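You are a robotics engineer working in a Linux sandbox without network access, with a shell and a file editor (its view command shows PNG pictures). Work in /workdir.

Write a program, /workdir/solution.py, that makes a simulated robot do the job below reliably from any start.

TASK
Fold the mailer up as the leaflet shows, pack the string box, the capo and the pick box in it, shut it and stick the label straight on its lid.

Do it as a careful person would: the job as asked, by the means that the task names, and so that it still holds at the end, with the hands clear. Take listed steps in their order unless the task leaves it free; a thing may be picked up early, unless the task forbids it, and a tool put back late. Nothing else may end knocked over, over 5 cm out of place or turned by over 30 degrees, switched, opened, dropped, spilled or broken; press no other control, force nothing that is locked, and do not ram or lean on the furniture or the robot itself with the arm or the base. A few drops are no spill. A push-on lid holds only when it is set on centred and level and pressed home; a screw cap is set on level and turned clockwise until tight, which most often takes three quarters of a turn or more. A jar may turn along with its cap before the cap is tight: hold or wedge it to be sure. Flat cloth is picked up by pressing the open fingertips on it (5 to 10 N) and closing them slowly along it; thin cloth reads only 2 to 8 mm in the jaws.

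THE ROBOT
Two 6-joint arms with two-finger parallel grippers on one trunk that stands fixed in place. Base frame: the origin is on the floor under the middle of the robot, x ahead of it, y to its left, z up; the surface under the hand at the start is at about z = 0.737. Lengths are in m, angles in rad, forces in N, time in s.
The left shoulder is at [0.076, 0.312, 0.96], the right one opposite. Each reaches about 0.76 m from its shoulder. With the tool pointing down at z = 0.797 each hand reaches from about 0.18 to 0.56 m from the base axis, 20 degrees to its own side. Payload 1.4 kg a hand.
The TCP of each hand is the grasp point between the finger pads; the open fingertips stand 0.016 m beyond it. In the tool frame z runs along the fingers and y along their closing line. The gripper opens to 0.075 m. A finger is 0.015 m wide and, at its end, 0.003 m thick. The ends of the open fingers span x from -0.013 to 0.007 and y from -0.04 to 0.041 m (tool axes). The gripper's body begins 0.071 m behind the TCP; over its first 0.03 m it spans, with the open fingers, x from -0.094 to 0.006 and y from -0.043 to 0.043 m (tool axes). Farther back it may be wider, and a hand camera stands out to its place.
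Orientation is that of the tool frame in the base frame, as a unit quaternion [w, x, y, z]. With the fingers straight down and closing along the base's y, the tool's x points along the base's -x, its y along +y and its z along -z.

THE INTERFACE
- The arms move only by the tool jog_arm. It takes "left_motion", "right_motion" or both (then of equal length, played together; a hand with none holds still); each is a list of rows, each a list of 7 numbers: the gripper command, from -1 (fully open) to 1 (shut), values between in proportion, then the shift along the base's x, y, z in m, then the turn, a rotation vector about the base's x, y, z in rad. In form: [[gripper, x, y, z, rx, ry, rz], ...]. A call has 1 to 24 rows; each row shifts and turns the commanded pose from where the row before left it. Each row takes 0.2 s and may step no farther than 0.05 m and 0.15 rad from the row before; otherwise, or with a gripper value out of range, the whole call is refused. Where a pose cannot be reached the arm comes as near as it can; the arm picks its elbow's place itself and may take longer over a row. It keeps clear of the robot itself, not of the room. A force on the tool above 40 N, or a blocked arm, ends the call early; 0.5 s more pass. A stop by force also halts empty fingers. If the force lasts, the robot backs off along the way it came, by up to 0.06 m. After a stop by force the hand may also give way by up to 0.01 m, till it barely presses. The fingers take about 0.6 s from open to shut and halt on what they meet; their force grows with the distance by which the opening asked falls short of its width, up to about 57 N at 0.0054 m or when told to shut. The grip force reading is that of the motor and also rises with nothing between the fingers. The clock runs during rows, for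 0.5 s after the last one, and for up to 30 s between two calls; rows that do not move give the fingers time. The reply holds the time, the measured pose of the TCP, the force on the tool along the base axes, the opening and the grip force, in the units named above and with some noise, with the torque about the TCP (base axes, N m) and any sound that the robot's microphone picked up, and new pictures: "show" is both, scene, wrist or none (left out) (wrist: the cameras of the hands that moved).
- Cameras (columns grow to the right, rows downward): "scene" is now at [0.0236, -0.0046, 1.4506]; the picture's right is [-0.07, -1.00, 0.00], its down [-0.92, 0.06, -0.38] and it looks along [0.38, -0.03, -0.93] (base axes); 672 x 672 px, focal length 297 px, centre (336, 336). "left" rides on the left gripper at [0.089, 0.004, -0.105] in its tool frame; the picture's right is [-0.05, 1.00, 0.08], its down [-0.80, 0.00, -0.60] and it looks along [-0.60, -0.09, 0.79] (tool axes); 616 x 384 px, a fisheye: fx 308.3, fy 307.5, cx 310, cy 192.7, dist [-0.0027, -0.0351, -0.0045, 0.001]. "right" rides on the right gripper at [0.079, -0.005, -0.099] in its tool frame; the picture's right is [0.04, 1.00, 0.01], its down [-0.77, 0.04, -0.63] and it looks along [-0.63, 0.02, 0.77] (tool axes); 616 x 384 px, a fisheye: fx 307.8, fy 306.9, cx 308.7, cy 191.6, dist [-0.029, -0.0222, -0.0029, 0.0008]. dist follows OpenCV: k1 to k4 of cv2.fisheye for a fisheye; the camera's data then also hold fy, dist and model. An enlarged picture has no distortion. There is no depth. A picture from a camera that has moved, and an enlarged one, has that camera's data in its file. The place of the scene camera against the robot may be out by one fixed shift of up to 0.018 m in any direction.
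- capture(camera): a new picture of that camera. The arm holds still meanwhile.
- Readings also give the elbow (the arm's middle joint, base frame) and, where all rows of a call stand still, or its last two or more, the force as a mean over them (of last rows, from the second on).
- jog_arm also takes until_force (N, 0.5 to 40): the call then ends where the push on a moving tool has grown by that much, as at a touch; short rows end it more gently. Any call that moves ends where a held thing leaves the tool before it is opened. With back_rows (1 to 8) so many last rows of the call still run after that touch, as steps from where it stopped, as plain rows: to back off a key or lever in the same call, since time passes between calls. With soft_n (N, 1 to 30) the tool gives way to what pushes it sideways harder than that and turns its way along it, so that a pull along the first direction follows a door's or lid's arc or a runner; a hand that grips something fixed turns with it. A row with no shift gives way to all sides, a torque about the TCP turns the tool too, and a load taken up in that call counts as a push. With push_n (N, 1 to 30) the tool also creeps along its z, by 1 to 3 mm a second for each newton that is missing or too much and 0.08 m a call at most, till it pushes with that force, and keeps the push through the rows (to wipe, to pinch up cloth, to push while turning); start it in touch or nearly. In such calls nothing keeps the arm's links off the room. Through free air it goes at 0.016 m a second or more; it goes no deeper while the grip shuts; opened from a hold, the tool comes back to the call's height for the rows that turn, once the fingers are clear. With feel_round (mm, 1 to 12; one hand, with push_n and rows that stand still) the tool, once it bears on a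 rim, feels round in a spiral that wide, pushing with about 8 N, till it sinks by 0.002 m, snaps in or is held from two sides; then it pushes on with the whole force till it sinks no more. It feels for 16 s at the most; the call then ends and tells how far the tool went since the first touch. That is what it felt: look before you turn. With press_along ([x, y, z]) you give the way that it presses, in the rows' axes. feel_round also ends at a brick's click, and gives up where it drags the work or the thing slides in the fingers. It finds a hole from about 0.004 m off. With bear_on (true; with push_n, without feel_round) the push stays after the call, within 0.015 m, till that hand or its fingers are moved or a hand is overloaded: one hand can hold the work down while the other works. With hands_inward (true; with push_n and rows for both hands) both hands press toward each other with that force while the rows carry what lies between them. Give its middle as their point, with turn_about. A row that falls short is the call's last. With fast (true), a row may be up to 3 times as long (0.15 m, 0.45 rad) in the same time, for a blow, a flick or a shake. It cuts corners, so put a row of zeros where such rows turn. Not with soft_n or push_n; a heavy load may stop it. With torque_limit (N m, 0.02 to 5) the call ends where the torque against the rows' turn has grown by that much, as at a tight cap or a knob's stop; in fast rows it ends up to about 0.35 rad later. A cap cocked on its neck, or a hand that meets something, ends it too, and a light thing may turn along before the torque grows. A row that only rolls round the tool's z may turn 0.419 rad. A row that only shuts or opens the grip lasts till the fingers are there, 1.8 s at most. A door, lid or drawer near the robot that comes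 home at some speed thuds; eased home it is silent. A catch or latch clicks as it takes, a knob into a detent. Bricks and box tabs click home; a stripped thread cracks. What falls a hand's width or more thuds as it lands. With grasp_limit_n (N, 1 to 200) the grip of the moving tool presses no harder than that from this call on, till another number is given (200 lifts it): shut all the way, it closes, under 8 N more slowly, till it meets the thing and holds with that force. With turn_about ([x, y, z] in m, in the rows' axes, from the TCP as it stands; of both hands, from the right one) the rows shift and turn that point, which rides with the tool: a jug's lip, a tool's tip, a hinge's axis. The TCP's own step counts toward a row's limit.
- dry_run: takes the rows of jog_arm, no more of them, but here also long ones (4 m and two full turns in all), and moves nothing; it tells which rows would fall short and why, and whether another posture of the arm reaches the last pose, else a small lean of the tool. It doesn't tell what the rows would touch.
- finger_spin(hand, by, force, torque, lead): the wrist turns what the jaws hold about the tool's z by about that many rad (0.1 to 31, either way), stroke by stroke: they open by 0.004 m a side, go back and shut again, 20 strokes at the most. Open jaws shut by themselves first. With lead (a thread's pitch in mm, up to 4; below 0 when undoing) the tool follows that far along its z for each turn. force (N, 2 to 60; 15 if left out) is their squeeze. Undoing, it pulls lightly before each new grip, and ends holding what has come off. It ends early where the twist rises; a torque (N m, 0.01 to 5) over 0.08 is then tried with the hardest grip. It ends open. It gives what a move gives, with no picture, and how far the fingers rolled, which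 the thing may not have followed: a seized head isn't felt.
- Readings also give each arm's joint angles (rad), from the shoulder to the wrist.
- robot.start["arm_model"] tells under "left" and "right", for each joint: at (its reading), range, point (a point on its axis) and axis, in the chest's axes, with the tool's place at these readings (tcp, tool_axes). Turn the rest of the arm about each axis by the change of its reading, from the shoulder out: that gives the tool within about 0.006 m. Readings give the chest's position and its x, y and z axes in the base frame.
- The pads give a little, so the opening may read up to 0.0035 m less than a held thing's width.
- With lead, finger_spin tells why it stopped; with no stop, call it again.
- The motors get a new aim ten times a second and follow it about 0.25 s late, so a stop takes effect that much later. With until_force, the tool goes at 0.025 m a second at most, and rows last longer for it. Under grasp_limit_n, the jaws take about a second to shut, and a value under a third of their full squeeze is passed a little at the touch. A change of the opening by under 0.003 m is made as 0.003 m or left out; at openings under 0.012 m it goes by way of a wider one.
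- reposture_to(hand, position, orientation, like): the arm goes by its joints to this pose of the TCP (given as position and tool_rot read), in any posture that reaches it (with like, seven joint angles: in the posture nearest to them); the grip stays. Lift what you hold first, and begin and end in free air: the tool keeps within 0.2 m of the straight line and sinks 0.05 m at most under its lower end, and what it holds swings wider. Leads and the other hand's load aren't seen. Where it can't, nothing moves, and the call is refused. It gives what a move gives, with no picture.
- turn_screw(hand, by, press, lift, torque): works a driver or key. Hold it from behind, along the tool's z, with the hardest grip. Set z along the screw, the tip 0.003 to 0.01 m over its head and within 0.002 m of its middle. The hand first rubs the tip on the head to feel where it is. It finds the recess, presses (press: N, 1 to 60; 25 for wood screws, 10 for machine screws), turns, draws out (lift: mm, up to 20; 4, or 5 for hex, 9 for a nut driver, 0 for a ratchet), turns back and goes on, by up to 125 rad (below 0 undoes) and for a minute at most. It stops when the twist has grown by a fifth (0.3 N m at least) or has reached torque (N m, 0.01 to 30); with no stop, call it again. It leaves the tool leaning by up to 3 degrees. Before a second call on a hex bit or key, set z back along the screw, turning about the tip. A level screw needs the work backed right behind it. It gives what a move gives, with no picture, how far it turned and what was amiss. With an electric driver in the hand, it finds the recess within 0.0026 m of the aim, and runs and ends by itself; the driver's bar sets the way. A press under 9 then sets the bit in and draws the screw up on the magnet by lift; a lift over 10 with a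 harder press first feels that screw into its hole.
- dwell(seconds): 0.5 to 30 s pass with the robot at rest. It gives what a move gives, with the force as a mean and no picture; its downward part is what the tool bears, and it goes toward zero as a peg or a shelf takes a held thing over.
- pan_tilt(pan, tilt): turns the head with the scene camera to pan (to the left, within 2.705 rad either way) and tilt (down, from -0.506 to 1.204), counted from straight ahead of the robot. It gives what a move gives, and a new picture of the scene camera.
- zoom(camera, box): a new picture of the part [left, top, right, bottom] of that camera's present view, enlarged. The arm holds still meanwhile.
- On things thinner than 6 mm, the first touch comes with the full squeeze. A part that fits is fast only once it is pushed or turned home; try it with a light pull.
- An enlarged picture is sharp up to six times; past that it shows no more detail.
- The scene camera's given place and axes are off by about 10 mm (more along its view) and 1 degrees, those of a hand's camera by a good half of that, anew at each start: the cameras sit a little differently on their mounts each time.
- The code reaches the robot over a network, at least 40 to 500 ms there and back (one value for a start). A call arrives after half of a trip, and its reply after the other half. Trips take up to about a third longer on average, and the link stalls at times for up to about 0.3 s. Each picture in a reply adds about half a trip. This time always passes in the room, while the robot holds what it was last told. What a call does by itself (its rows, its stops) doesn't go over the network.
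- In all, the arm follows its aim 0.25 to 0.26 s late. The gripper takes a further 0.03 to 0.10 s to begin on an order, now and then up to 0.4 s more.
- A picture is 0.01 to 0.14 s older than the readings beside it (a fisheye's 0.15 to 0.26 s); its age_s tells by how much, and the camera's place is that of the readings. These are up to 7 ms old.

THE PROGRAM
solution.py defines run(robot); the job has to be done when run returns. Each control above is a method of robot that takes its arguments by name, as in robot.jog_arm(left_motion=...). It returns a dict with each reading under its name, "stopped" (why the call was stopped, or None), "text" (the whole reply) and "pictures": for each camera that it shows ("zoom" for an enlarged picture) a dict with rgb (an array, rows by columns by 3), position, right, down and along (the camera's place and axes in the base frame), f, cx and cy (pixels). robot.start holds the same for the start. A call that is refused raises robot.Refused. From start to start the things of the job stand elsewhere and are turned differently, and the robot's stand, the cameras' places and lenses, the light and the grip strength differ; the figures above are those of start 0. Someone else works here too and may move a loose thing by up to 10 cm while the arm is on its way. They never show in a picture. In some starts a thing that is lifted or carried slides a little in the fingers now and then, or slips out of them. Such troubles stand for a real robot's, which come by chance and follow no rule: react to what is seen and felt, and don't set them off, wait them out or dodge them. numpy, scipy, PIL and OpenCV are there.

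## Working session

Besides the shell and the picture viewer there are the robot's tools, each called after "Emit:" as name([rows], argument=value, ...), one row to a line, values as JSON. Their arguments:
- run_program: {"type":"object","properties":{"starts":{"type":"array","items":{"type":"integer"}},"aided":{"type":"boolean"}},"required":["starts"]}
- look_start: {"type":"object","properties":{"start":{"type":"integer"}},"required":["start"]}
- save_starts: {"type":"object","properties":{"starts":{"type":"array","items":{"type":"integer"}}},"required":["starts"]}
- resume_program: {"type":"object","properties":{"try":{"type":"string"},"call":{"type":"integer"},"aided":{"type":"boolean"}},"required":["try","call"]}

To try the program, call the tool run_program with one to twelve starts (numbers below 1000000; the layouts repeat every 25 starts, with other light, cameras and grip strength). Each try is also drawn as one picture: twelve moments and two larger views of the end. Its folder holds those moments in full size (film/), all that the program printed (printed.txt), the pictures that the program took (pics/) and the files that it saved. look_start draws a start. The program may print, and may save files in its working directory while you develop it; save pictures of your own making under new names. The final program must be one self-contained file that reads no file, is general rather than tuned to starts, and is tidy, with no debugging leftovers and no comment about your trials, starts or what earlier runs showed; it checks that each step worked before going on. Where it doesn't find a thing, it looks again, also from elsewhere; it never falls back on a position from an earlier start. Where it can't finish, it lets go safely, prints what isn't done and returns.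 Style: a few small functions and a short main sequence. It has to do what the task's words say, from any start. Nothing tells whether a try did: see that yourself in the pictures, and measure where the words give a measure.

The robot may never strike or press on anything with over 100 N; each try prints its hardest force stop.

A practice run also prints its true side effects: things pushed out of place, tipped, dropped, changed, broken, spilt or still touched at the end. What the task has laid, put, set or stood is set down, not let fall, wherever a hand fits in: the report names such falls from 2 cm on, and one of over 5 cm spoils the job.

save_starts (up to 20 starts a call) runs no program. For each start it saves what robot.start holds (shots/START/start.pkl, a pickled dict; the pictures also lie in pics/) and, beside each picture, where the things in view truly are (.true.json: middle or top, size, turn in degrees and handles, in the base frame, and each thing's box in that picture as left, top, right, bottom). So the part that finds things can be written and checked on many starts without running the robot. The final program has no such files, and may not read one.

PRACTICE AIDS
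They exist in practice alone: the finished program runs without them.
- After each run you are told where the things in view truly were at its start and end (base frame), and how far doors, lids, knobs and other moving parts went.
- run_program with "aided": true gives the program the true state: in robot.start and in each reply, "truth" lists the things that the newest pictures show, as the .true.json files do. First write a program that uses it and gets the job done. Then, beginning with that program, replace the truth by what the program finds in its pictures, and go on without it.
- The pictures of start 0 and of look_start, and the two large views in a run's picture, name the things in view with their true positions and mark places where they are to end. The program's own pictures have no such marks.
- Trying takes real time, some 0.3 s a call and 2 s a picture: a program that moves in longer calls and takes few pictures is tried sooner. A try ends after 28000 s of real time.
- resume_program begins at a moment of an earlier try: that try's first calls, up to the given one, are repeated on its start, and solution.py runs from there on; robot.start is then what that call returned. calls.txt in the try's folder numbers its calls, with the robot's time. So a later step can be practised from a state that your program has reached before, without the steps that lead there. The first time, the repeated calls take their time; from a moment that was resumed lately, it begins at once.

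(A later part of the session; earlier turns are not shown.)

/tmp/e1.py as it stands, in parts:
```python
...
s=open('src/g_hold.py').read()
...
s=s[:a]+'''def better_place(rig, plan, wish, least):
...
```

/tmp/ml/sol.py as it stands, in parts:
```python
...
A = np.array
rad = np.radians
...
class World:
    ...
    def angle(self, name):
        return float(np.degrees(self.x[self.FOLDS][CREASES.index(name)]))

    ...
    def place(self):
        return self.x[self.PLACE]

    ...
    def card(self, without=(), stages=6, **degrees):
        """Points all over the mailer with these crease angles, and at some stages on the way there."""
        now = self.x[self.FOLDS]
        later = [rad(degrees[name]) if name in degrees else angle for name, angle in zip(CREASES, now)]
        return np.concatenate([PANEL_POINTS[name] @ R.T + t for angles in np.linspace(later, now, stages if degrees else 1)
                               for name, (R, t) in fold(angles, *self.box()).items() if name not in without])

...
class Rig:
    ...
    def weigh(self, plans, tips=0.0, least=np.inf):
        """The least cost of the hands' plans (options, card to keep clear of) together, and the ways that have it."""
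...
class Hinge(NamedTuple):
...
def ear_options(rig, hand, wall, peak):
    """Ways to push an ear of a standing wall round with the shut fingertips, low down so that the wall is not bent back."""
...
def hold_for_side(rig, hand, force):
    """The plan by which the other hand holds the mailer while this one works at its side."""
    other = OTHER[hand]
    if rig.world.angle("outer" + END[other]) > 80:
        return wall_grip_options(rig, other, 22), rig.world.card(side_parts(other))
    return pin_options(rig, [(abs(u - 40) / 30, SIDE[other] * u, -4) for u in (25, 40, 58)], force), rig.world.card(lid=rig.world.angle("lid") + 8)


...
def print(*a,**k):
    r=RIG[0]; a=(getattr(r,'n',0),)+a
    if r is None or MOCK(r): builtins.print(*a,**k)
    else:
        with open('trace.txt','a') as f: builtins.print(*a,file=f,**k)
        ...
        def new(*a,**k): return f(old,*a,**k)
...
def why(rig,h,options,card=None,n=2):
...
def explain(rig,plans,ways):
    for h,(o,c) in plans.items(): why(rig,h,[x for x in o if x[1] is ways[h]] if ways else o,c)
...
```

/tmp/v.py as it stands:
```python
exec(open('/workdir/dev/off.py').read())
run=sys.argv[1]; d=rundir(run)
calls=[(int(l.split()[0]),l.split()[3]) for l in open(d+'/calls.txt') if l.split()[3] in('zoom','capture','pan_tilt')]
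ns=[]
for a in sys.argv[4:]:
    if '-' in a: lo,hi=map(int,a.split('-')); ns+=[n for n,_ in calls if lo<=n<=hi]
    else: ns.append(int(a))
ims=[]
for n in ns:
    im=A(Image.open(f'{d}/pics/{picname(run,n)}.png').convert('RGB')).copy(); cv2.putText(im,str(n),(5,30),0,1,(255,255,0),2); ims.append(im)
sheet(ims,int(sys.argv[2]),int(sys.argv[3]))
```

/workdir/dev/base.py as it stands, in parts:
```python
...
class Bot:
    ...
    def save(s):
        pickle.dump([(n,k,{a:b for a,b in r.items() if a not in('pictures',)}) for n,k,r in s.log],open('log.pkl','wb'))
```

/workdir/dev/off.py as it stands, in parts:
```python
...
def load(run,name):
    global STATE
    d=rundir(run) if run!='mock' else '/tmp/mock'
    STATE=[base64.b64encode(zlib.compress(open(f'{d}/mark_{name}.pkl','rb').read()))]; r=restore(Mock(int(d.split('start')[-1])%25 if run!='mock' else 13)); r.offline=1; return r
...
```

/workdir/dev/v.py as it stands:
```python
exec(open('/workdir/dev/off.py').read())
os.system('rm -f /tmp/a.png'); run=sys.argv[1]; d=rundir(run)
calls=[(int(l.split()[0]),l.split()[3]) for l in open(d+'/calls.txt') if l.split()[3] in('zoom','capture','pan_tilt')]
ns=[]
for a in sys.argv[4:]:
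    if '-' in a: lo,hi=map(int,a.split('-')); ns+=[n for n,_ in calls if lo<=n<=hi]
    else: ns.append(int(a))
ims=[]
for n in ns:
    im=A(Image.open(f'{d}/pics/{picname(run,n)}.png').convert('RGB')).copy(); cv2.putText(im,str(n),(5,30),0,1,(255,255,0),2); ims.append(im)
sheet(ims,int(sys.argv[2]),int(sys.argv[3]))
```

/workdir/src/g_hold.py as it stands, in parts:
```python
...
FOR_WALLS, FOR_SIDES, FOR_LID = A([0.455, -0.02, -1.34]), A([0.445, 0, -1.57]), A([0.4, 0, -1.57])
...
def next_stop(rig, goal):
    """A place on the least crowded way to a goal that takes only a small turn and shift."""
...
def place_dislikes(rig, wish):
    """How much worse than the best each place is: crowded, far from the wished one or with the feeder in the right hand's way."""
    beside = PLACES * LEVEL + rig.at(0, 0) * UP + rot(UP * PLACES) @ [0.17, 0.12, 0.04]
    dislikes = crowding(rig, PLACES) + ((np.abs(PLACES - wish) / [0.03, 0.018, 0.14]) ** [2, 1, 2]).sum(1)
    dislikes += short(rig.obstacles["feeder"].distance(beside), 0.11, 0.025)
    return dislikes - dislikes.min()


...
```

```bash
cd /workdir; cat dev/dbg.py | cut -c1-220
```

```text
# ---- development helpers
import pickle,base64,zlib,time,builtins,traceback,io
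np.set_printoptions(suppress=True,precision=1,linewidth=170)
RIG=[None]
def MOCK(rig=None): return type((rig or RIG[0]).robot).__name__=='Mock'
def print(*a,**k):
    r=RIG[0]; a=(getattr(r,'n',0),)+a
    if r is None or MOCK(r): builtins.print(*a,**k)
    else:
        with open('trace.txt','a') as f: builtins.print(*a,file=f,**k)
def wrap(owner,name):
    def deco(f):
        old=getattr(owner,name) if owner else globals()[name]
        def new(*a,**k): return f(old,*a,**k)
        if owner: setattr(owner,name,new)
        else: globals()[name]=new
    return deco
TRUTH={}
@wrap(Rig,'call')
def _(old,self,control,**k):
    RIG[0]=self; self.now.pop('truth',None); r=old(self,control,**k); self.n=getattr(self,'n',0)+1
    if 1:
        t=r.get('truth') or []; TRUTH.update({x['name']:dict(x,n=self.n) for x in (t['things'] if isinstance(t,dict) else t)})
    if control in('jog_arm','dwell'):
        extra=[l for l in r['text'].split('\n') if l and not l.startswith(('t:','left_','right_','chest','head','truth','left joints','right joints','pictures','stops so far'))]
        if r['stopped'] or extra: print('  !',(r['stopped'] or '')[:90],[e[:100] for e in extra if 'stopped' not in e[:12].lower()])
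    return r
class PK(pickle.Pickler):
    def persistent_id(s,o):
        if isinstance(o,(Pose,Block)): return (type(o).__name__,tuple(o))
        if isinstance(o,(Arm,World)): return (type(o).__name__,{k:v for k,v in vars(o).items() if k!='prior'})
        if isinstance(o,View): return ('View',{k:v for k,v in dict(vars(o),rgb=o.rgb.shape,hands=None,marks=None,backdrop=(np.clip(o.backdrop,0,1)*100).round().astype(np.uint8)).items() if k not in('cues','clues')})
class UP_(pickle.Unpickler):
    def persistent_load(s,i):
        c=globals()[i[0]]
        if isinstance(i[1],tuple): return c(*i[1])
        o=c.__new__(c); vars(o).update(i[1])
        if c is View: o.rgb=np.zeros(o.rgb,np.uint8); o.backdrop=getattr(o,'backdrop',o.rgb[...,0]).astype(np.float32)/100
        return o
def mark(rig,name=None):
    if MOCK(rig) and name is None: return
    d={k:v for k,v in vars(rig).items() if k!='robot'}; d['now']={k:v for k,v in rig.now.items() if k not in('pictures','truth')}; d['TRUTH']=TRUTH
    with open(f'mark_{name or rig.n}.pkl','wb') as f: PK(f).dump(d)
def restore(robot):
    d=min((UP_(io.BytesIO(zlib.decompress(base64.b64decode(s)))).load() for s in STATE),key=lambda d:abs(d['now']['t']-robot.start['t'])+100*sum(np.abs(A(d['now'][h+'_joint angles'])-robot.start[h+'_joint angles']).sum()
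    for a in d['arms'].values(): a.straight=.2403; a.range[1:3,0]=-.6,.44
    if type(robot).__name__=="Mock": robot.resume(d)
    rig=RIG[0]=Rig.__new__(Rig); rig.robot=robot; vars(rig).update(d); rig.now.update(robot.start); rig.world.arms=rig.arms; rig.world.locked={k:rig.world.angle(k)+(k in('front','back') and isinstance(rig.world.locked,li
    if MOCK(rig) and 'rundir' not in globals(): mock_vision(rig)
    return rig
SHORT={'front wall':'front','back wall':'back','lid':'lid','tuck flap':'tuck'}
for s_,k_ in(('right','R'),('left','L')):
    for a_,b_ in(('front ear','fear'),('back ear','bear'),('outer wall','outer'),('wall top','top'),('inner wall','inner'),('lid wing','wing')): SHORT[s_+' '+a_]=b_+k_
def angles(): return {SHORT[n[7:]]:t['now'] for n,t in TRUTH.items() if n.startswith('mailer') and 'now' in t and t.get('n',0)>=RIG[0].n-1}
LAST={}
def box_error(rig):
    m=TRUTH.get('mailer')
    if not m: return ''
    e=rig.world.place()-[*m['centre'][:2],rad(m['yaw'])]; e=A([e[0]*1000,e[1]*1000,(np.degrees(e[2])+180)%360-180])
    return 'err %s'%e.round().astype(int)+(' TILT %s'%m['tilt'] if m['tilt']>1 else '')
def tell(rig,tag='',est=True):
    a=angles(); ch={k:v for k,v in sorted(a.items()) if abs(v-LAST.get(k,0))>1.5 or est and abs(v-rig.world.angle(k))>6}; LAST.update(ch); p=rig.world.place()
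    print(' ',tag,'(%.3f %.3f %.0f)'%(p[0],p[1],np.degrees(p[2])),box_error(rig),' '.join(f'{k}={v:.0f}'+(f'~{rig.world.angle(k):.0f}' if est and abs(v-rig.world.angle(k))>2 else '') for k,v in ch.items()))
def overlay(rig,view,name):
    im=view.rgb.copy(); uv,good=view.marks
    for q,g in zip(uv,good): cv2.circle(im,(int(round(q[0])),int(round(q[1]))),1,(0,255,0) if g else (255,0,0),-1)
    cv2.imwrite(f'ov_{rig.n:03d}_{name}.jpg',im[...,::-1])
def peek(rig,u=0,v=20,w=30,half=.2,tag='peek'):
    if not MOCK(rig): rig.close_view(rig.at(u,v,w),half); tell(rig,tag,False)
def show(rig,h,tag=''):
    R=rig.world.box()[0]
    print(tag,h[0],'at',rig.local(rig.pose(h)[0]).round().astype(int),'e',((rig.goal[h].p-rig.pose(h)[0])@R*1000).round().astype(int),'F',(A(rig.now[h+'_wrist_force'])@R).round().astype(int),'trim',(rig.trim[h]@R*1000).r
def describe(rig,P):
    R=rig.world.box()[0].T@P.R; b=-R[:,2]
    return f"{rig.local(P.p).round().astype(int)} t{np.degrees(np.arccos(min(b[2],1))):.0f}@{np.degrees(np.arctan2(b[1],b[0])):.0f} c@{np.degrees(np.arctan2(R[1,0],R[0,0])):.0f}"
def why(rig,h,options,card=None,n=2):
    card=rig.world.card() if card is None else card
    cost,balls=rig.rate(h,options,card,False); arm=rig.arms[h]
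    sl=[arm.slack(arm.inverse(A([p.p for p in o[1]]),A([p.R for p in o[1]]))).min() for o in options]
    for i in np.lexsort((-A(sl),cost))[:n]:
        way=options[i][1]; q=arm.inverse(A([p.p for p in way]),A([p.R for p in way])); S=np.minimum(q-arm.range[:,0],arm.range[:,1]-q); c=balls[i,:,0]
        def at(M): k=np.unravel_index(M.argmin(),M.shape); return '%.0f@%d/%d'%(M.min()*1000,*k)
        s='table '+at((c[...,2]-RADII-rig.at(0,0)[2])+(np.arange(len(RADII))<2))
        for name,b in rig.obstacles.items():
            D=b.distance(c)-RADII
            if D.min()<.02: s+=f' {name} '+at(D)
        print('   why',h[0],i,'cost %.1f d%.1f'%(cost[i],options[i][0]),'slack',at(S),s,'card',at(cKDTree(card).query(c)[0]-RADII+(np.arange(len(RADII))<2)),'|',describe(rig,way[len(way)//2]))
COST=[0]
@wrap(Rig,'weigh')
def _(old,self,plans,tips=0.0,least=np.inf):
    r=old(self,plans,tips,least)
    if least==np.inf: COST[:]=r[0],plans
    return r
def explain(rig,plans,ways):
    for h,(o,c) in plans.items(): why(rig,h,[x for x in o if x[1] is ways[h]] if ways else o,c)
@wrap(Rig,'best')
def _(old,self,plans,tips=0.0):
    try: w=old(self,plans,tips)
    except Trouble: print('  no plan','travel' if tips else ''); explain(self,plans,None); raise
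    if not tips or COST[0]>25: print('  best %.0f'%COST[0],'travel' if tips else ' | '.join(h[0]+describe(self,w[h][0]) for h in w))
    if COST[0]>25: explain(self,plans,w)
    return w
@wrap(None,'make_room')
def _(old,rig,plans,wish):
    t=time.process_time(); last=[]
    def plan():
        p=plans(); last.append((rig.world.place().copy(),p)); return p
    try: w=old(rig,plan,wish)
    except Trouble: print('  no room'); explain(rig,plans(),None); raise
    plans=[p for pl,p in last if np.allclose(pl,rig.world.place())][-1]; now={h:([(0,w[h])],plans[h][1]) for h in plans}
    c=rig.weigh(now)[0]
    print('  plan %.0f %.0fs'%(c,time.process_time()-t),' | '.join(h[0]+describe(rig,w[h][0]) for h in plans))
    if c>15: explain(rig,now,None)
    return w
@wrap(None,'move_mailer')
def _(old,rig,goal):
    print('  MOVE to (%.3f %.3f %.0f)'%(*goal[:2],np.degrees(goal[2])),'crowd',crowding(rig,np.linspace(rig.world.place(),goal,5))); old(rig,goal)
@wrap(World,'see')
def _(old,self,view,*a,**k):
    rig=RIG[0]
    if rig is not None and MOCK(rig) and not hasattr(rig,'offline'): return True
    p=self.place(); x0=self.x.copy(),self.P.copy(); r=old(self,view,*a,**k); d=self.place()-p
    if rig is not None and not MOCK(rig) and not LOOKING and rig.stage!='finding the things': record(rig,view.name,x0,None)
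    if rig is None or MOCK(rig): return r
    overlay(rig,view,view.name[0])
    if not r or view.share<.7 or np.linalg.norm(d[:2])>.0025 or abs(d[2])>.02: print('   see',view.name,'%.2f'%view.share,'n',len(view.marks[0]),(d*[1000,1000,57.3]).round(1),box_error(rig))
    return r
@wrap(None,'look')
def _(old,rig,*a):
    if MOCK(rig) and not hasattr(rig,'offline'): return
    x0=rig.world.x.copy(),rig.world.P.copy(); LOOKING.append(rig.n+1)
    try: old(rig,*a)
    finally:
        n=LOOKING.pop(); tell(rig,'look')
        if not MOCK(rig): record(rig,'zoom',x0,[{k:list(v) for k,v in c.items()} for c in a],n)
LOOKING=[]; CHEAT=False
def record(rig,name,x0,searches,n=None):
    with open('data.pkl','ab') as f: pickle.dump(dict(n=n or rig.n,name=name,x=x0[0],P=x0[1],searches=searches,stage=rig.stage,now={k:v for k,v in rig.now.items() if k not in('pictures','truth','text')},angles=angles(),b
FMAX={h:0 for h in HANDS}
@wrap(Rig,'move')
def _(old,self,ways,*a,**k):
    old(self,ways,*a,**k)
    for h in HANDS: FMAX[h]=max(FMAX[h],np.linalg.norm(self.now[h+'_wrist_force']))
    if k.get('wait',0)>=10 and not MOCK(self) and TRUTH: tell(self,' peak',False)
@wrap(None,'let_go')
def _(old,rig):
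    if not MOCK(rig) and TRUTH: tell(rig,' done F%.0f/%.0f'%tuple(FMAX.values()),False)
    FMAX.update({h:0 for h in HANDS}); old(rig)
@wrap(None,'persist')
def _(old,rig,what,step,*a):
    def st(n):
        mark(rig); print('-',what,n,'t=%.0f'%rig.now['t']); step(n)
    return old(rig,what,st,*a)
@wrap(None,'locate')
def _(old,rig,name,near):
    if MOCK(rig) and not hasattr(rig,'offline'): rig.park(); return rig.obstacles[name]
    b=old(rig,name,near); t=TRUTH.get(name)
    if t:
        e=(b.middle-t['centre'])*1000; dy=(np.degrees(np.arctan2(b.axes[1,0],b.axes[0,0]))-t['yaw']-90*(name=='label')+90)%180-90
        if np.linalg.norm(e)>4 or abs(dy)>2.5 or t['tilt']>2: print('  locate',name,'err',e,'%.1f'%dy,'tilt',t['tilt'])
    return b
_pose,_gap,_heard=Rig.pose,Rig.gap,Rig.heard
Rig.pose=lambda s,h: (s.goal[h].p.copy(),s.goal[h].R) if MOCK(s) else _pose(s,h)
Rig.gap=lambda s,h: max(s.goal[h].gap,.009 if any(f.name=='take_hold' for f in traceback.extract_stack()) else .04 if s.stage.startswith('pack') else .0022) if MOCK(s) else _gap(s,h)
Rig.heard=lambda s,n: 1 if MOCK(s) else _heard(s,n)
def true_block(t,turn=0): return Block(A(t['centre']),rot(UP*rad((t['yaw']+turn+90)%180-90)),A(t['size'])[[1,0,2] if turn else [0,1,2]]/2)
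def mock_vision(rig):
    global find_item,find_label
    seen=[]; find_label=lambda view,*a: (seen.append(1) if view.name!="scene" else None) or (rig.obstacles["label"] if seen else None)
    find_item=lambda name,*a: rig.obstacles[name]; World.search=lambda *a: 0
def mock_bearings(rig):
    T={t['name']:t for t in rig.robot.start['truth']}; m=T['mailer']; w=rig.world; rig.turn_head(0,1.15)
    w.x[w.BOX]=[*m['centre'][:2],m['centre'][2]-.0014,0,0,rad(m['yaw'])]; w.reset(slice(None),w.x,0); middle=rig.at(0,0)
    for n in ITEMS: rig.obstacles[n]=true_block(T[n])
    note_label(rig,true_block(T['label'],90))
    rig.obstacles['tray']=true_block(T['spares tray']) if 'spares tray' in T else Block(rig.obstacles['capo'].middle*LEVEL+middle*UP,frame(UP,x=rig.obstacles['pick box'].middle-rig.obstacles['string box'].middle),A([.143
    view=rig.head; yaws=np.arcsin(rig.obstacles['label'].axes[1,0])+rad(np.arange(-6,7,1.5))
    rig.table=find_border(view,-brownness(view.rgb),.8,middle-[.17,0,0],(.11,.01),yaws)
    rig.obstacles["leaflet"]=find_border(view,whiteness(view.rgb),.36,rig.table.middle,(.04,.08),yaws)
    mock_vision(rig)
    rig.park()
def drive(robot,last=None,first=None):
    rig=RIG[0]=restore(robot) if STATE else Rig(robot); todo=list(steps()); names=[n for n,_ in todo]
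    todo=todo[names.index(first or getattr(rig,'stage',names[0])):]; t0=time.time(); ok='ok'
    try:
        for name,step in todo:
            rig.stage=name; rig.n=getattr(rig,'n',0); mark(rig)
            (mock_bearings if MOCK(rig) and step is get_bearings else step)(rig)
            if step is get_bearings: tell(rig,'bearings'); print('  table',(rig.table.middle-rig.table.axes[:,0]*.5)*1000,'leaflet',(rig.obstacles['leaflet'].middle-rig.obstacles['leaflet'].axes[:,0]*.5)*1000)
            if MOCK(rig): mark(rig,name.replace(' ','_'))
            if last and last in name: break
    except Exception as e:
        ok='FAILED '+name+': '+repr(e); print('ERROR',ok,[(f.name,f.lineno) for f in traceback.extract_tb(e.__traceback__) if f.name not in('new','_','st')][1:])
    if not MOCK(rig): mark(rig)
    print('END',ok,'t=%.0f real %.0f cpu %.0f'%(rig.now['t'],time.time()-t0,time.process_time()))
    return rig
@wrap(None,'prise')
def _(old,rig,hand,way):
    old(rig,hand,way)
    if not MOCK(rig): tell(rig,' prised',False)
@wrap(None,'pinch')
def _(old,rig,hand,*a):
    try: old(rig,hand,*a)
    except Trouble:
        show(rig,hand); rig.view(hand); tell(rig,' nopinch',False); raise
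@wrap(None,'press_label')
def _(old,rig):
    def rep():
        if MOCK(rig): return
        v=rig.close_view(rig.at(0,0),.16); b=find_label(v,rig.at(0,0,LID_TOP)-UP*LABEL_HEIGHT,.13); t=TRUTH.get('label'); m=TRUTH.get('mailer')
        print('  label seen',b and (rig.local(b.middle),np.degrees(np.arcsin(b.axes[:,0]@rig.way(1,0))).round(1)),'true',t and ((A(t['centre'])-m['centre'])@rot(UP*rad(m['yaw']))*1000,round(t['yaw']-m['yaw'],1)))
    rep(); old(rig); rep()
def lidstate(rig,tag=''):
    a=angles(); print('   ',tag,' '.join(f'{k}={a[k]:.0f}' for k in('front','back','lid','tuck','wingL','wingR') if k in a),box_error(rig))
def watching(*names):
    def _w(self,hand,drift):
        a=angles(); show(self,hand,' '.join(f'{k}={a[k]:.0f}' for k in names if k in a))
    Rig.watch=_w
@wrap(None,'better_place')
def _(old,rig,plan,wish,least):
    c=COST[0]; g=old(rig,plan,wish,least)
    if g is not None: print('  here %.0f'%c,'-> goal (%.2f %.2f %.0f)'%(*g[:2],np.degrees(g[2])),'dislike %.0f'%place_dislikes(rig,wish)[np.abs(PLACES-g).sum(1).argmin()])
    return g
@wrap(Rig,'call')
def _(old,self,control,**k):
    r=old(self,control,**k)
    if not MOCK(self):
        fs=[f.name+':%d'%f.lineno for f in traceback.extract_stack() if f.name not in('new','_','st','call','move','push','<lambda>')]
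        with open('log.pkl','ab') as f: pickle.dump(dict(n=self.n,control=control,by=fs[-2:],now={k:v for k,v in r.items() if k!='pictures'},goal={h:tuple(g) for h,g in self.goal.items()},trim=dict(self.trim),pose={h:sel
    return r
@wrap(None,'shows_in_slot')
def _(old,rig,name,view):
    if MOCK(rig): return np.abs(rig.local(rig.obstacles[name].middle)[:2]).max()<70
    r=old(rig,name,view); t=TRUTH.get(name); m=TRUTH.get('mailer')
    if t and m:
        l=(A(t['centre'])-m['centre'])@rot(UP*rad(m['yaw']))*1000
        if r or np.abs(l[:2]).max()<100: print('  slot',r,l.round(),'yaw %.0f'%((t['yaw']-m['yaw'])%180),'tilt',t['tilt'])
    return r
@wrap(None,'pick_up')
def _(old,rig,name,hand,way):
    t=rig.obstacles[name]; print('  pick',name,hand[0],'off %.0f gap %.0f'%(np.linalg.norm((way.take[0].p-t.middle)[:2])*1000,way.take[0].gap*1000),describe(rig,way.take[0])); return old(rig,name,hand,way)
```

```bash
cd /workdir; ls runs | grep -i 119; ./tr 119_start8 2>&1 | cut -c1-200 | tail -40
```

```text
119_start10
119_start11
119_start14
119_start15
119_start17
119_start18
119_start19
119_start21
119_start23
119_start4
119_start6
119_start8
138 peak err [ 3 -1 0] back=42 bearL=56
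142 done F6/14 err [ 3 -1 0] back=17 bearL=9
146 - back wall 1
158 peak back=102 lid=8 wingL=5
159 done F2/18 back=53 wingL=2
163 - front wall 0
163 here inf -> goal (0.51 -0.00 -82) dislike 0
163 MOVE to (0.420 -0.015 -75) 
173 done F13/10 err [2 4 1] 
177 MOVE to (0.480 -0.000 -82) 
187 done F13/11 err [-6 -5 0] 
192 MOVE to (0.510 -0.000 -82) 
201 done F12/12 
222 prised back=48 fearL=49
226 peak fearL=57 front=52
230 done F5/16 fearL=9 front=21
234 - front wall 1
272 done F16/20 err [-3 2 1] fearL=-36 fearR=-36 front=93 lid=0
276 - back wall 0
276 here inf -> goal (0.47 -0.00 -58) dislike 3
276 MOVE to (0.485 -0.000 -75) 
284 done F14/14 
288 MOVE to (0.470 -0.000 -58) 
299 done F12/15 
345 done F19/27 back=150 bearL=-37 bearR=-19
350 - squaring the mailer up 0
350 MOVE to (0.490 -0.000 -82) 
358 done F13/12 err [-3 7 3] bearL=-12
362 done F1/3 
363 - left front ear in 0
363 here 244 -> goal (0.45 -0.00 -114) dislike 11
363 MOVE to (0.495 -0.000 -93) 
374 done F13/13 err [1 3 1] 
378 MOVE to (0.450 0.000 -114) 
388 done F13/12 err [-50 15 -13] fearR=-52 front=90
392 look (0.489 -0.011 -107) fearR=-36
392 plan 146 137s l[ -96 -137 53] t48@-60 c@-2 | r[58 -4 21] t15@47 c@-72
393 ! stopped in row 24 (right hand)
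393 left front ear in: an arm was stopped on its way
395 done F2/4 back=84
```

```bash
cd /workdir; cat > /tmp/q1.py <<'E'
exec(open('/workdir/dev/off.py').read())
import resource
def mem(t): print(t,resource.getrusage(resource.RUSAGE_SELF).ru_maxrss//1024,'MB')
mem('start')
rig=load('119_start8',363); w=rig.world
mem('loaded')
for k,b in rig.obstacles.items(): print(k,(b.middle*1000).round(),(b.half*1000).round(),np.degrees(np.arctan2(b.axes[1,0],b.axes[0,0])).round())
print(w.place(),{n:round(w.angle(n)) for n in ('front','back','fearL','fearR','bearL','bearR','lid')})
o=list(ear_options(rig,LEFT,'front',170)); mem('ear'); why(rig,LEFT,o,w.card(['fearL']),3)
p=hold_for_side(rig,LEFT,16); why(rig,RIGHT,*p,3); mem('pin')
c,ways=rig.weigh({LEFT:(o,w.card(['fearL'])),RIGHT:p}); print(c); mem('weigh')
explain(rig,{LEFT:(o,w.card(['fearL'])),RIGHT:p},ways)
d=place_dislikes(rig,FOR_SIDES); mem('dislikes')
next_stop(rig,A([.45,0,rad(-114)])); mem('next_stop')
E
python3 /tmp/q1.py; python3 dev/v.py 119_start8 2 700 362 392
```

```text
0 start 97 MB
363 loaded 102 MB
363 robot [  0.  -0. 868.] [185. 500.  35.] 0.0
363 room [  550. -1033.   817.] [1000.  500.  230.] 4.0
363 label [ 492. -295.  817.] [45. 31.  0.] 4.0
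363 feeder [ 530. -292.  780.] [60. 61. 37.] 4.0
363 string box [328. 287. 757.] [41. 20. 10.] -85.0
363 pick box [492. 312. 757.] [27. 19. 10.] -78.0
363 capo [412. 300. 758.] [32. 19. 11.] -81.0
363 tray [413. 300. 748.] [143.  80.   5.] 9.0
363 leaflet [1221.  110.  743.] [500. 360. 300.] 7.0
363 [ 0.5 -0.  -1.5] {'front': 93, 'back': 125, 'fearL': -36, 'fearR': -35, 'bearL': -4, 'bearR': -16, 'lid': 3}
363 ear 123 MB
363    why l 2 cost 69.9 d19.8 slack 252@12/5 table 5@15/19 robot 18@0/26 card -2@16/20 | [-106  -19   10] t48@-120 c@-33
363    why l 0 cost 76.5 d5.0 slack 315@3/5 table 6@15/19 robot 18@0/26 card -2@15/22 | [-106  -19   10] t48@-120 c@-33
363    why l 3 cost 82.4 d14.0 slack 233@15/5 table 8@2/26 robot 18@0/26 card -5@15/18 | [-106  -19   10] t48@-120 c@-33
363    why r 404 cost 137.3 d3.0 slack 582@0/5 table 2@1/2 card -8@2/38 | [25 -4  0] t55@-65 c@25
363    why r 845 cost 151.8 d2.5 slack 562@0/5 table 2@1/2 card -8@2/38 | [40 -4  0] t55@-65 c@25
363    why r 1286 cost 168.3 d3.1 slack 536@0/5 table 2@1/2 feeder 17@1/26 card -9@2/38 | [58 -4  0] t55@-65 c@25
363 pin 143 MB
363 241.9636216419245
363 weigh 151 MB
363    why l 0 cost 69.9 d19.8 slack 252@12/5 table 5@15/19 robot 18@0/26 card -2@16/20 | [-106  -19   10] t48@-120 c@-33
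363    why r 0 cost 168.3 d3.1 slack 536@0/5 table 2@1/2 feeder 17@1/26 card -9@2/38 | [58 -4  0] t55@-65 c@25
363 dislikes 332 MB
363 next_stop 332 MBTraceback (most recent call last):
  File "/workdir/dev/v.py", line 3, in <module>
    calls=[(int(l.split()[0]),l.split()[3]) for l in open(d+'/calls.txt') if l.split()[3] in('zoom','capture','pan_tilt')]
                                                     ~~~~^^^^^^^^^^^^^^^^
FileNotFoundError: [Errno 2] No such file or directory: 'runs/119_start8/calls.txt'
```

View /tmp/a.png

```text
The path /tmp/a.png does not exist. Please provide a valid path.
```

```bash
cd /workdir; sed -n '/^276/,$p' runs/119_start8/trace.txt | cut -c1-220; ls runs/119_start8 | tail -30; ls runs/119_start8/pics | tail -3; python3 dev/lg.py 119_start8 328 347 l back lid tuck front wingL wingR bearL bearR | cut -c1-220
```

```text
276    see scene 0.68 n 421 [-0.6  0.4 -0.3] err [0 0 0]
276   look (0.513 -0.000 -82) err [0 0 0] 
276 - raising the back wall 0 t=546
276   here inf -> goal (0.47 -0.00 -58) dislike 3
276   MOVE to (0.485 -0.000 -75) crowd [27.8  7.1  4.4  5.7  7.1]
276   best 4 l[-125    7   21] t0@-180 c@-158 | r[126   0  21] t15@-68 c@-99
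284    done F14/14 (0.485 -0.000 -75) err [ 0 -2  0] 
288    see scene 0.67 n 434 [-0.5  0.2 -0.1] err [ 0 -1  0]
288   look (0.485 0.001 -75) err [ 0 -1  0] 
288   MOVE to (0.470 -0.000 -58) crowd [8.1 8.6 7.9 6.3 5.2]
288   best 5 l[-125   11   21] t0@-180 c@-45 | r[126  -7  21] t15@-135 c@-104
299    done F12/15 (0.470 -0.000 -58) err [ 0 -1 -1] 
303   look (0.471 0.001 -56) err [ 0 -1  0] 
303   plan 2 18s l[-106  224  103] t60@-180 c@-76 | r[186   0  21] t15@-94 c@-125
345    done F19/27 (0.471 0.001 -56) err [1 0 0] back=150 bearL=-37 bearR=-19
349    see scene 0.68 n 469 [-0.6 -0.2  0.1] err [1 0 0]
349   look (0.471 0.001 -56) err [1 0 0] 
350    see scene 0.67 n 469 [-0.  -0.1 -0. ] err [1 0 0]
350   look (0.471 0.001 -56) err [1 0 0] 
350 - squaring the mailer up 0 t=687
350   MOVE to (0.490 -0.000 -82) crowd [4.5 6.2 7.9 7.1 4.9]
350   best 11 l[-128  -16   21] t30@-154 c@-64 | r[125  12  21] t43@-94 c@-132
358    done F13/12 (0.490 -0.000 -82) err [-3  7  3] bearL=-12
362   look (0.494 -0.006 -85) err [1 1 0] 
362    done F1/3 (0.494 -0.006 -85) err [1 1 0] 
363   look (0.494 -0.007 -85) err [1 0 0] 
363 - folding the left front ear in 0 t=717
363   here 244 -> goal (0.45 -0.00 -114) dislike 11
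363   MOVE to (0.495 -0.000 -93) crowd [6.  5.4 4.7 5.3 6.5]
363   best 44 l[-185   -7   21] t15@-155 c@-65 | r[187   6  21] t0@-180 c@-95
363    why l 0 cost 4.7 d4.7 slack 808@8/3 table 10@1/2 card 1823@1/2 | [-189   14    3] t15@-155 c@-65
363    why r 0 cost 39.5 d27.0 slack 400@0/3 table 12@7/2 feeder -1@1/22 card 1827@7/2 | [182 -12   3] t0@-180 c@-95
374    done F13/13 (0.495 -0.000 -93) err [1 3 1] 
378   look (0.496 -0.003 -95) err [0 0 0] 
378   MOVE to (0.450 0.000 -114) crowd [4.9 4.3 3.7 2.3 0.8]
378   best 41 l[-187  -10   21] t15@-175 c@-85 | r[126  16  21] t55@-25 c@-70
378    why l 0 cost 5.1 d5.0 slack 245@8/2 table 10@7/2 leaflet 18@8/38 card 1833@1/2 | [-183    8    3] t15@-175 c@-85
378    why r 0 cost 36.4 d24.8 slack 526@8/2 table -16@7/26 feeder -0@0/18 card 1760@7/26 | [124 -44   3] t55@-25 c@-70
388    done F13/12 (0.450 0.000 -114) err [-50  15 -13] fearR=-52 front=90
392   look (0.489 -0.011 -107) err [ 0 -1  0] fearR=-36
392   plan 146 137s l[ -96 -137   53] t48@-60 c@-2 | r[58 -4 21] t15@47 c@-72
392    why l 0 cost 49.0 d0.0 slack 468@14/4 table 7@15/19 tray 19@11/23 card -2@15/20 | [-106  -19   11] t48@-100 c@-12
392    why r 0 cost 97.0 d0.0 slack 347@0/2 table 10@1/5 card -7@0/12 | [58 -4  0] t15@47 c@-72
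392   best 43 travel
392    why l 0 cost 0.0 d0.0 slack 275@0/3 table 57@22/2 card 50@20/3 | [-313 -206   91] t26@-21 c@-20
392    why r 0 cost 39.7 d3.8 slack 150@5/1 table 31@26/5 card -7@26/12 | [417  37 361] t34@-84 c@-111
393   ! stopped in row 24 (right hand): the force on the tool passed its limit at 48 N (the readin []
393 folding the left front ear in: an arm was stopped on its way
395    done F2/4 (0.489 -0.011 -107) err [ 0 -1  0] back=84
ov_068_s.jpg
ov_081_s.jpg
ov_096_s.jpg
ov_106_s.jpg
ov_121_s.jpg
ov_122_s.jpg
ov_129_l.jpg
ov_146_s.jpg
ov_155_l.jpg
ov_163_s.jpg
ov_177_s.jpg
ov_192_s.jpg
ov_206_s.jpg
ov_214_l.jpg
ov_234_s.jpg
ov_242_l.jpg
ov_276_s.jpg
ov_288_s.jpg
ov_303_s.jpg
ov_311_l.jpg
ov_349_s.jpg
ov_350_s.jpg
ov_362_s.jpg
ov_363_s.jpg
ov_378_s.jpg
ov_392_s.jpg
pics
printed.txt
solution.py
trace.txt
428_zoom.png
441_zoom.json
441_zoom.png
328 track  l[-44 21 39] e[-2 -6 -5] F[-1 0 4] g0 back=137 lid=4 wingL=1 bearL=-2 bearR=-2 box[-2 0 1 0 t0] 
329 track  l[-44 19 38] e[-2 -6 -6] F[-1 2 7] g0 back=139 lid=4 wingL=1 bearL=-5 bearR=-5 box[-2 0 1 0 t0] 
330 track  l[-44 17 35] e[-2 -5 -6] F[-3 3 10] g0 back=141 lid=3 wingL=1 wingR=0 bearL=-9 bearR=-9 box[-2 0 1 0 t0] 
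331 track  l[-44 15 33] e[-2 -5 -6] F[-5 3 10] g0 back=144 lid=2 wingL=1 wingR=0 bearL=-16 bearR=-15 box[-2 0 1 0 t0] 
332 track  l[-44 13 31] e[-2 -5 -7] F[-6 5 14] g0 back=146 lid=2 wingL=1 wingR=0 bearL=-21 bearR=-20 box[-2 0 1 0 t0] 
333 track  l[-44 12 29] e[-2 -4 -6] F[-6 5 13] g0 back=148 lid=2 wingL=1 wingR=0 bearL=-26 bearR=-25 box[-2 0 1 0 t0] 
334 track  l[-44 11 28] e[-2 -3 -4] F[-7 4 13] g0 back=149 lid=2 wingL=1 wingR=0 bearL=-30 bearR=-29 box[-1 0 1 0 t0] 
335 track  l[-44 11 28] e[-3 -2 -4] F[-4 2 12] g0 back=150 lid=2 wingL=1 wingR=0 bearL=-33 bearR=-32 box[-1 0 1 0 t0] 
336 track  l[-44 11 27] e[-2 -2 -4] F[-3 4 11] g0 back=150 lid=2 wingL=1 wingR=0 bearL=-36 bearR=-35 box[-1 0 1 0 t0] 
337 track  l[-44 11 27] e[-2 -2 -4] F[-5 4 14] g0 back=150 lid=2 wingL=1 wingR=0 bearL=-36 bearR=-36 box[-1 0 1 0 t0] 
338 track  l[-44 11 28] e[-2 -2 -4] F[-4 4 11] g0 back=150 lid=2 wingL=1 wingR=0 bearL=-37 bearR=-36 box[-1 0 1 0 t0] 
339 track  l[-44 11 28] e[-2 -2 -4] F[-3 4 11] g0  
340 bear_down  l[-43 10 27] e[-2 -2 -3] F[-6 3 15] g0 back=150 lid=2 wingL=1 wingR=0 bearL=-37 bearR=-37 box[0 -1 1 0 t0] 
341 bear_down  l[-43 10 26] e[-2 -2 -3] F[-8 5 16] g0  
342 bear_down  l[-43 10 26] e[-2 -2 -2] F[-7 4 17] g0 back=150 lid=2 wingL=1 wingR=0 bearL=-36 bearR=-38 box[0 -1 1 0 t0] 
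343 bear_down  l[-41 10 25] e[-4 -2 -2] F[-8 4 16] g0 back=150 lid=2 wingL=1 wingR=0 bearL=-37 bearR=-38 box[0 -1 1 0 t0] 
345 lay_lid_ov  l[-106 106 180] e[1 0 1] F[1 2 0] g0 lid=2 tuck=-0 wingL=1 wingR=0 bearR=-19 box[0 -1 1 0 t0] 
346 let_go  l[-106 106 179] e[1 0 2] F[1 1 0] g0  
347 let_go  l[-106 106 179] e[1 0 2] F[0 1 0] g0  
```

```bash
cd /workdir; python3 -c "
from PIL import Image
a=[Image.open('runs/119_start8/ov_%s.jpg'%n) for n in ('303_s','349_s','363_s')]
M=Image.new('RGB',(sum(i.width for i in a),a[0].height)); x=0
for i in a: M.paste(i,(x,0)); x+=i.width
M.save('/tmp/a.png'); print(M.size)"; cat dev/lg.py | cut -c1-250; python3 - <<'E'
import sys; sys.path.insert(0,'/workdir/dev')
import pickle
out=[]
with open('/workdir/runs/119_start8/log.pkl','rb') as f:
    while True:
        try: out.append(pickle.load(f))
        except Exception as e: break
for r in out:
    if r['n'] in (343,344,345,349,350,362,392,393,394,395,396,400):
        t=r['now'].get('truth'); t=t['things'] if isinstance(t,dict) else t
        print(r['n'],r['control'],{x['name'][7:]:round(x['now']) for x in t or [] if 'now' in x and abs(x['now'])>3})
print(out[-1]['n'])
E
```

```text
(2016, 672)
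# lg.py RUN a b hands(l/r/lr) [crease ...]: per call readings
exec(open('/workdir/dev/off.py').read())
d=rundir(sys.argv[1]); a,b=int(sys.argv[2]),int(sys.argv[3]); hs=[h for h in HANDS if h[0] in sys.argv[4]]; f=open(d+'/log.pkl','rb'); last=None
I=lambda v:'%d %d %d'%tuple(np.round(v))
while 1:
    try: r=pickle.load(f)
    except EOFError: break
    if not a<=r['n']<=b: continue
    x=r['x'][World.BOX]; R=rot(UP*x[5]); t=x[:3]; now=r['now']; s=''
    if r['control'] in('jog_arm',):
        for h in hs:
            p=r['pose'][h][0]; g=r['goal'][h]
            s+=f" {h[0]}[{I((p-t)@R*1000)}] e[{I((g[0]-p)@R*1000)}] F[{I(A(now[h+'_wrist_force'])@R)}] g{now[h+'_finger_gap']*1000:.0f}"
    T=now.get('truth') or []; T=T['things'] if isinstance(T,dict) else T
    an={SHORT[k['name'][7:]]:k['now'] for k in T if k['name'].startswith('mailer') and 'now' in k}; m=[k for k in T if k['name']=='mailer']
    s2=' '.join(f'{k}={an[k]:.0f}' for k in sys.argv[5:] if k in an)
    if m: s2+=' box[%s %.0f t%.0f]'%(I((A(m[0]['centre'])-t)@R*1000),(m[0]['yaw']-np.degrees(x[5])+180)%360-180,m[0]['tilt'])
    if s2==last: s2=''
    elif s2: last=s2
    if s or s2: builtins.print(r['n'],r['by'][-1].split(':')[0][:10] if s else '  ',s,s2,(now.get('stopped') or '')[:50])
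343 jog_arm {'back wall': 150, 'left back ear': -37, 'right back ear': -38}
344 dwell {'back wall': 150, 'left back ear': -37, 'right back ear': -38}
345 jog_arm {'right front ear': -36, 'right back ear': -19}
349 zoom {'right front ear': -36}
350 zoom {'right front ear': -36}
362 zoom {'right front ear': -35}
392 zoom {'right front ear': -36}
393 jog_arm {'left front ear': -35, 'front wall': 90, 'right back ear': -19, 'back wall': 84}
394 jog_arm {'left front ear': -35, 'right back ear': -19, 'front wall': 90, 'back wall': 84}
395 jog_arm {'left front ear': -35, 'front wall': 90, 'right back ear': -19, 'right front ear': -36}
395
```

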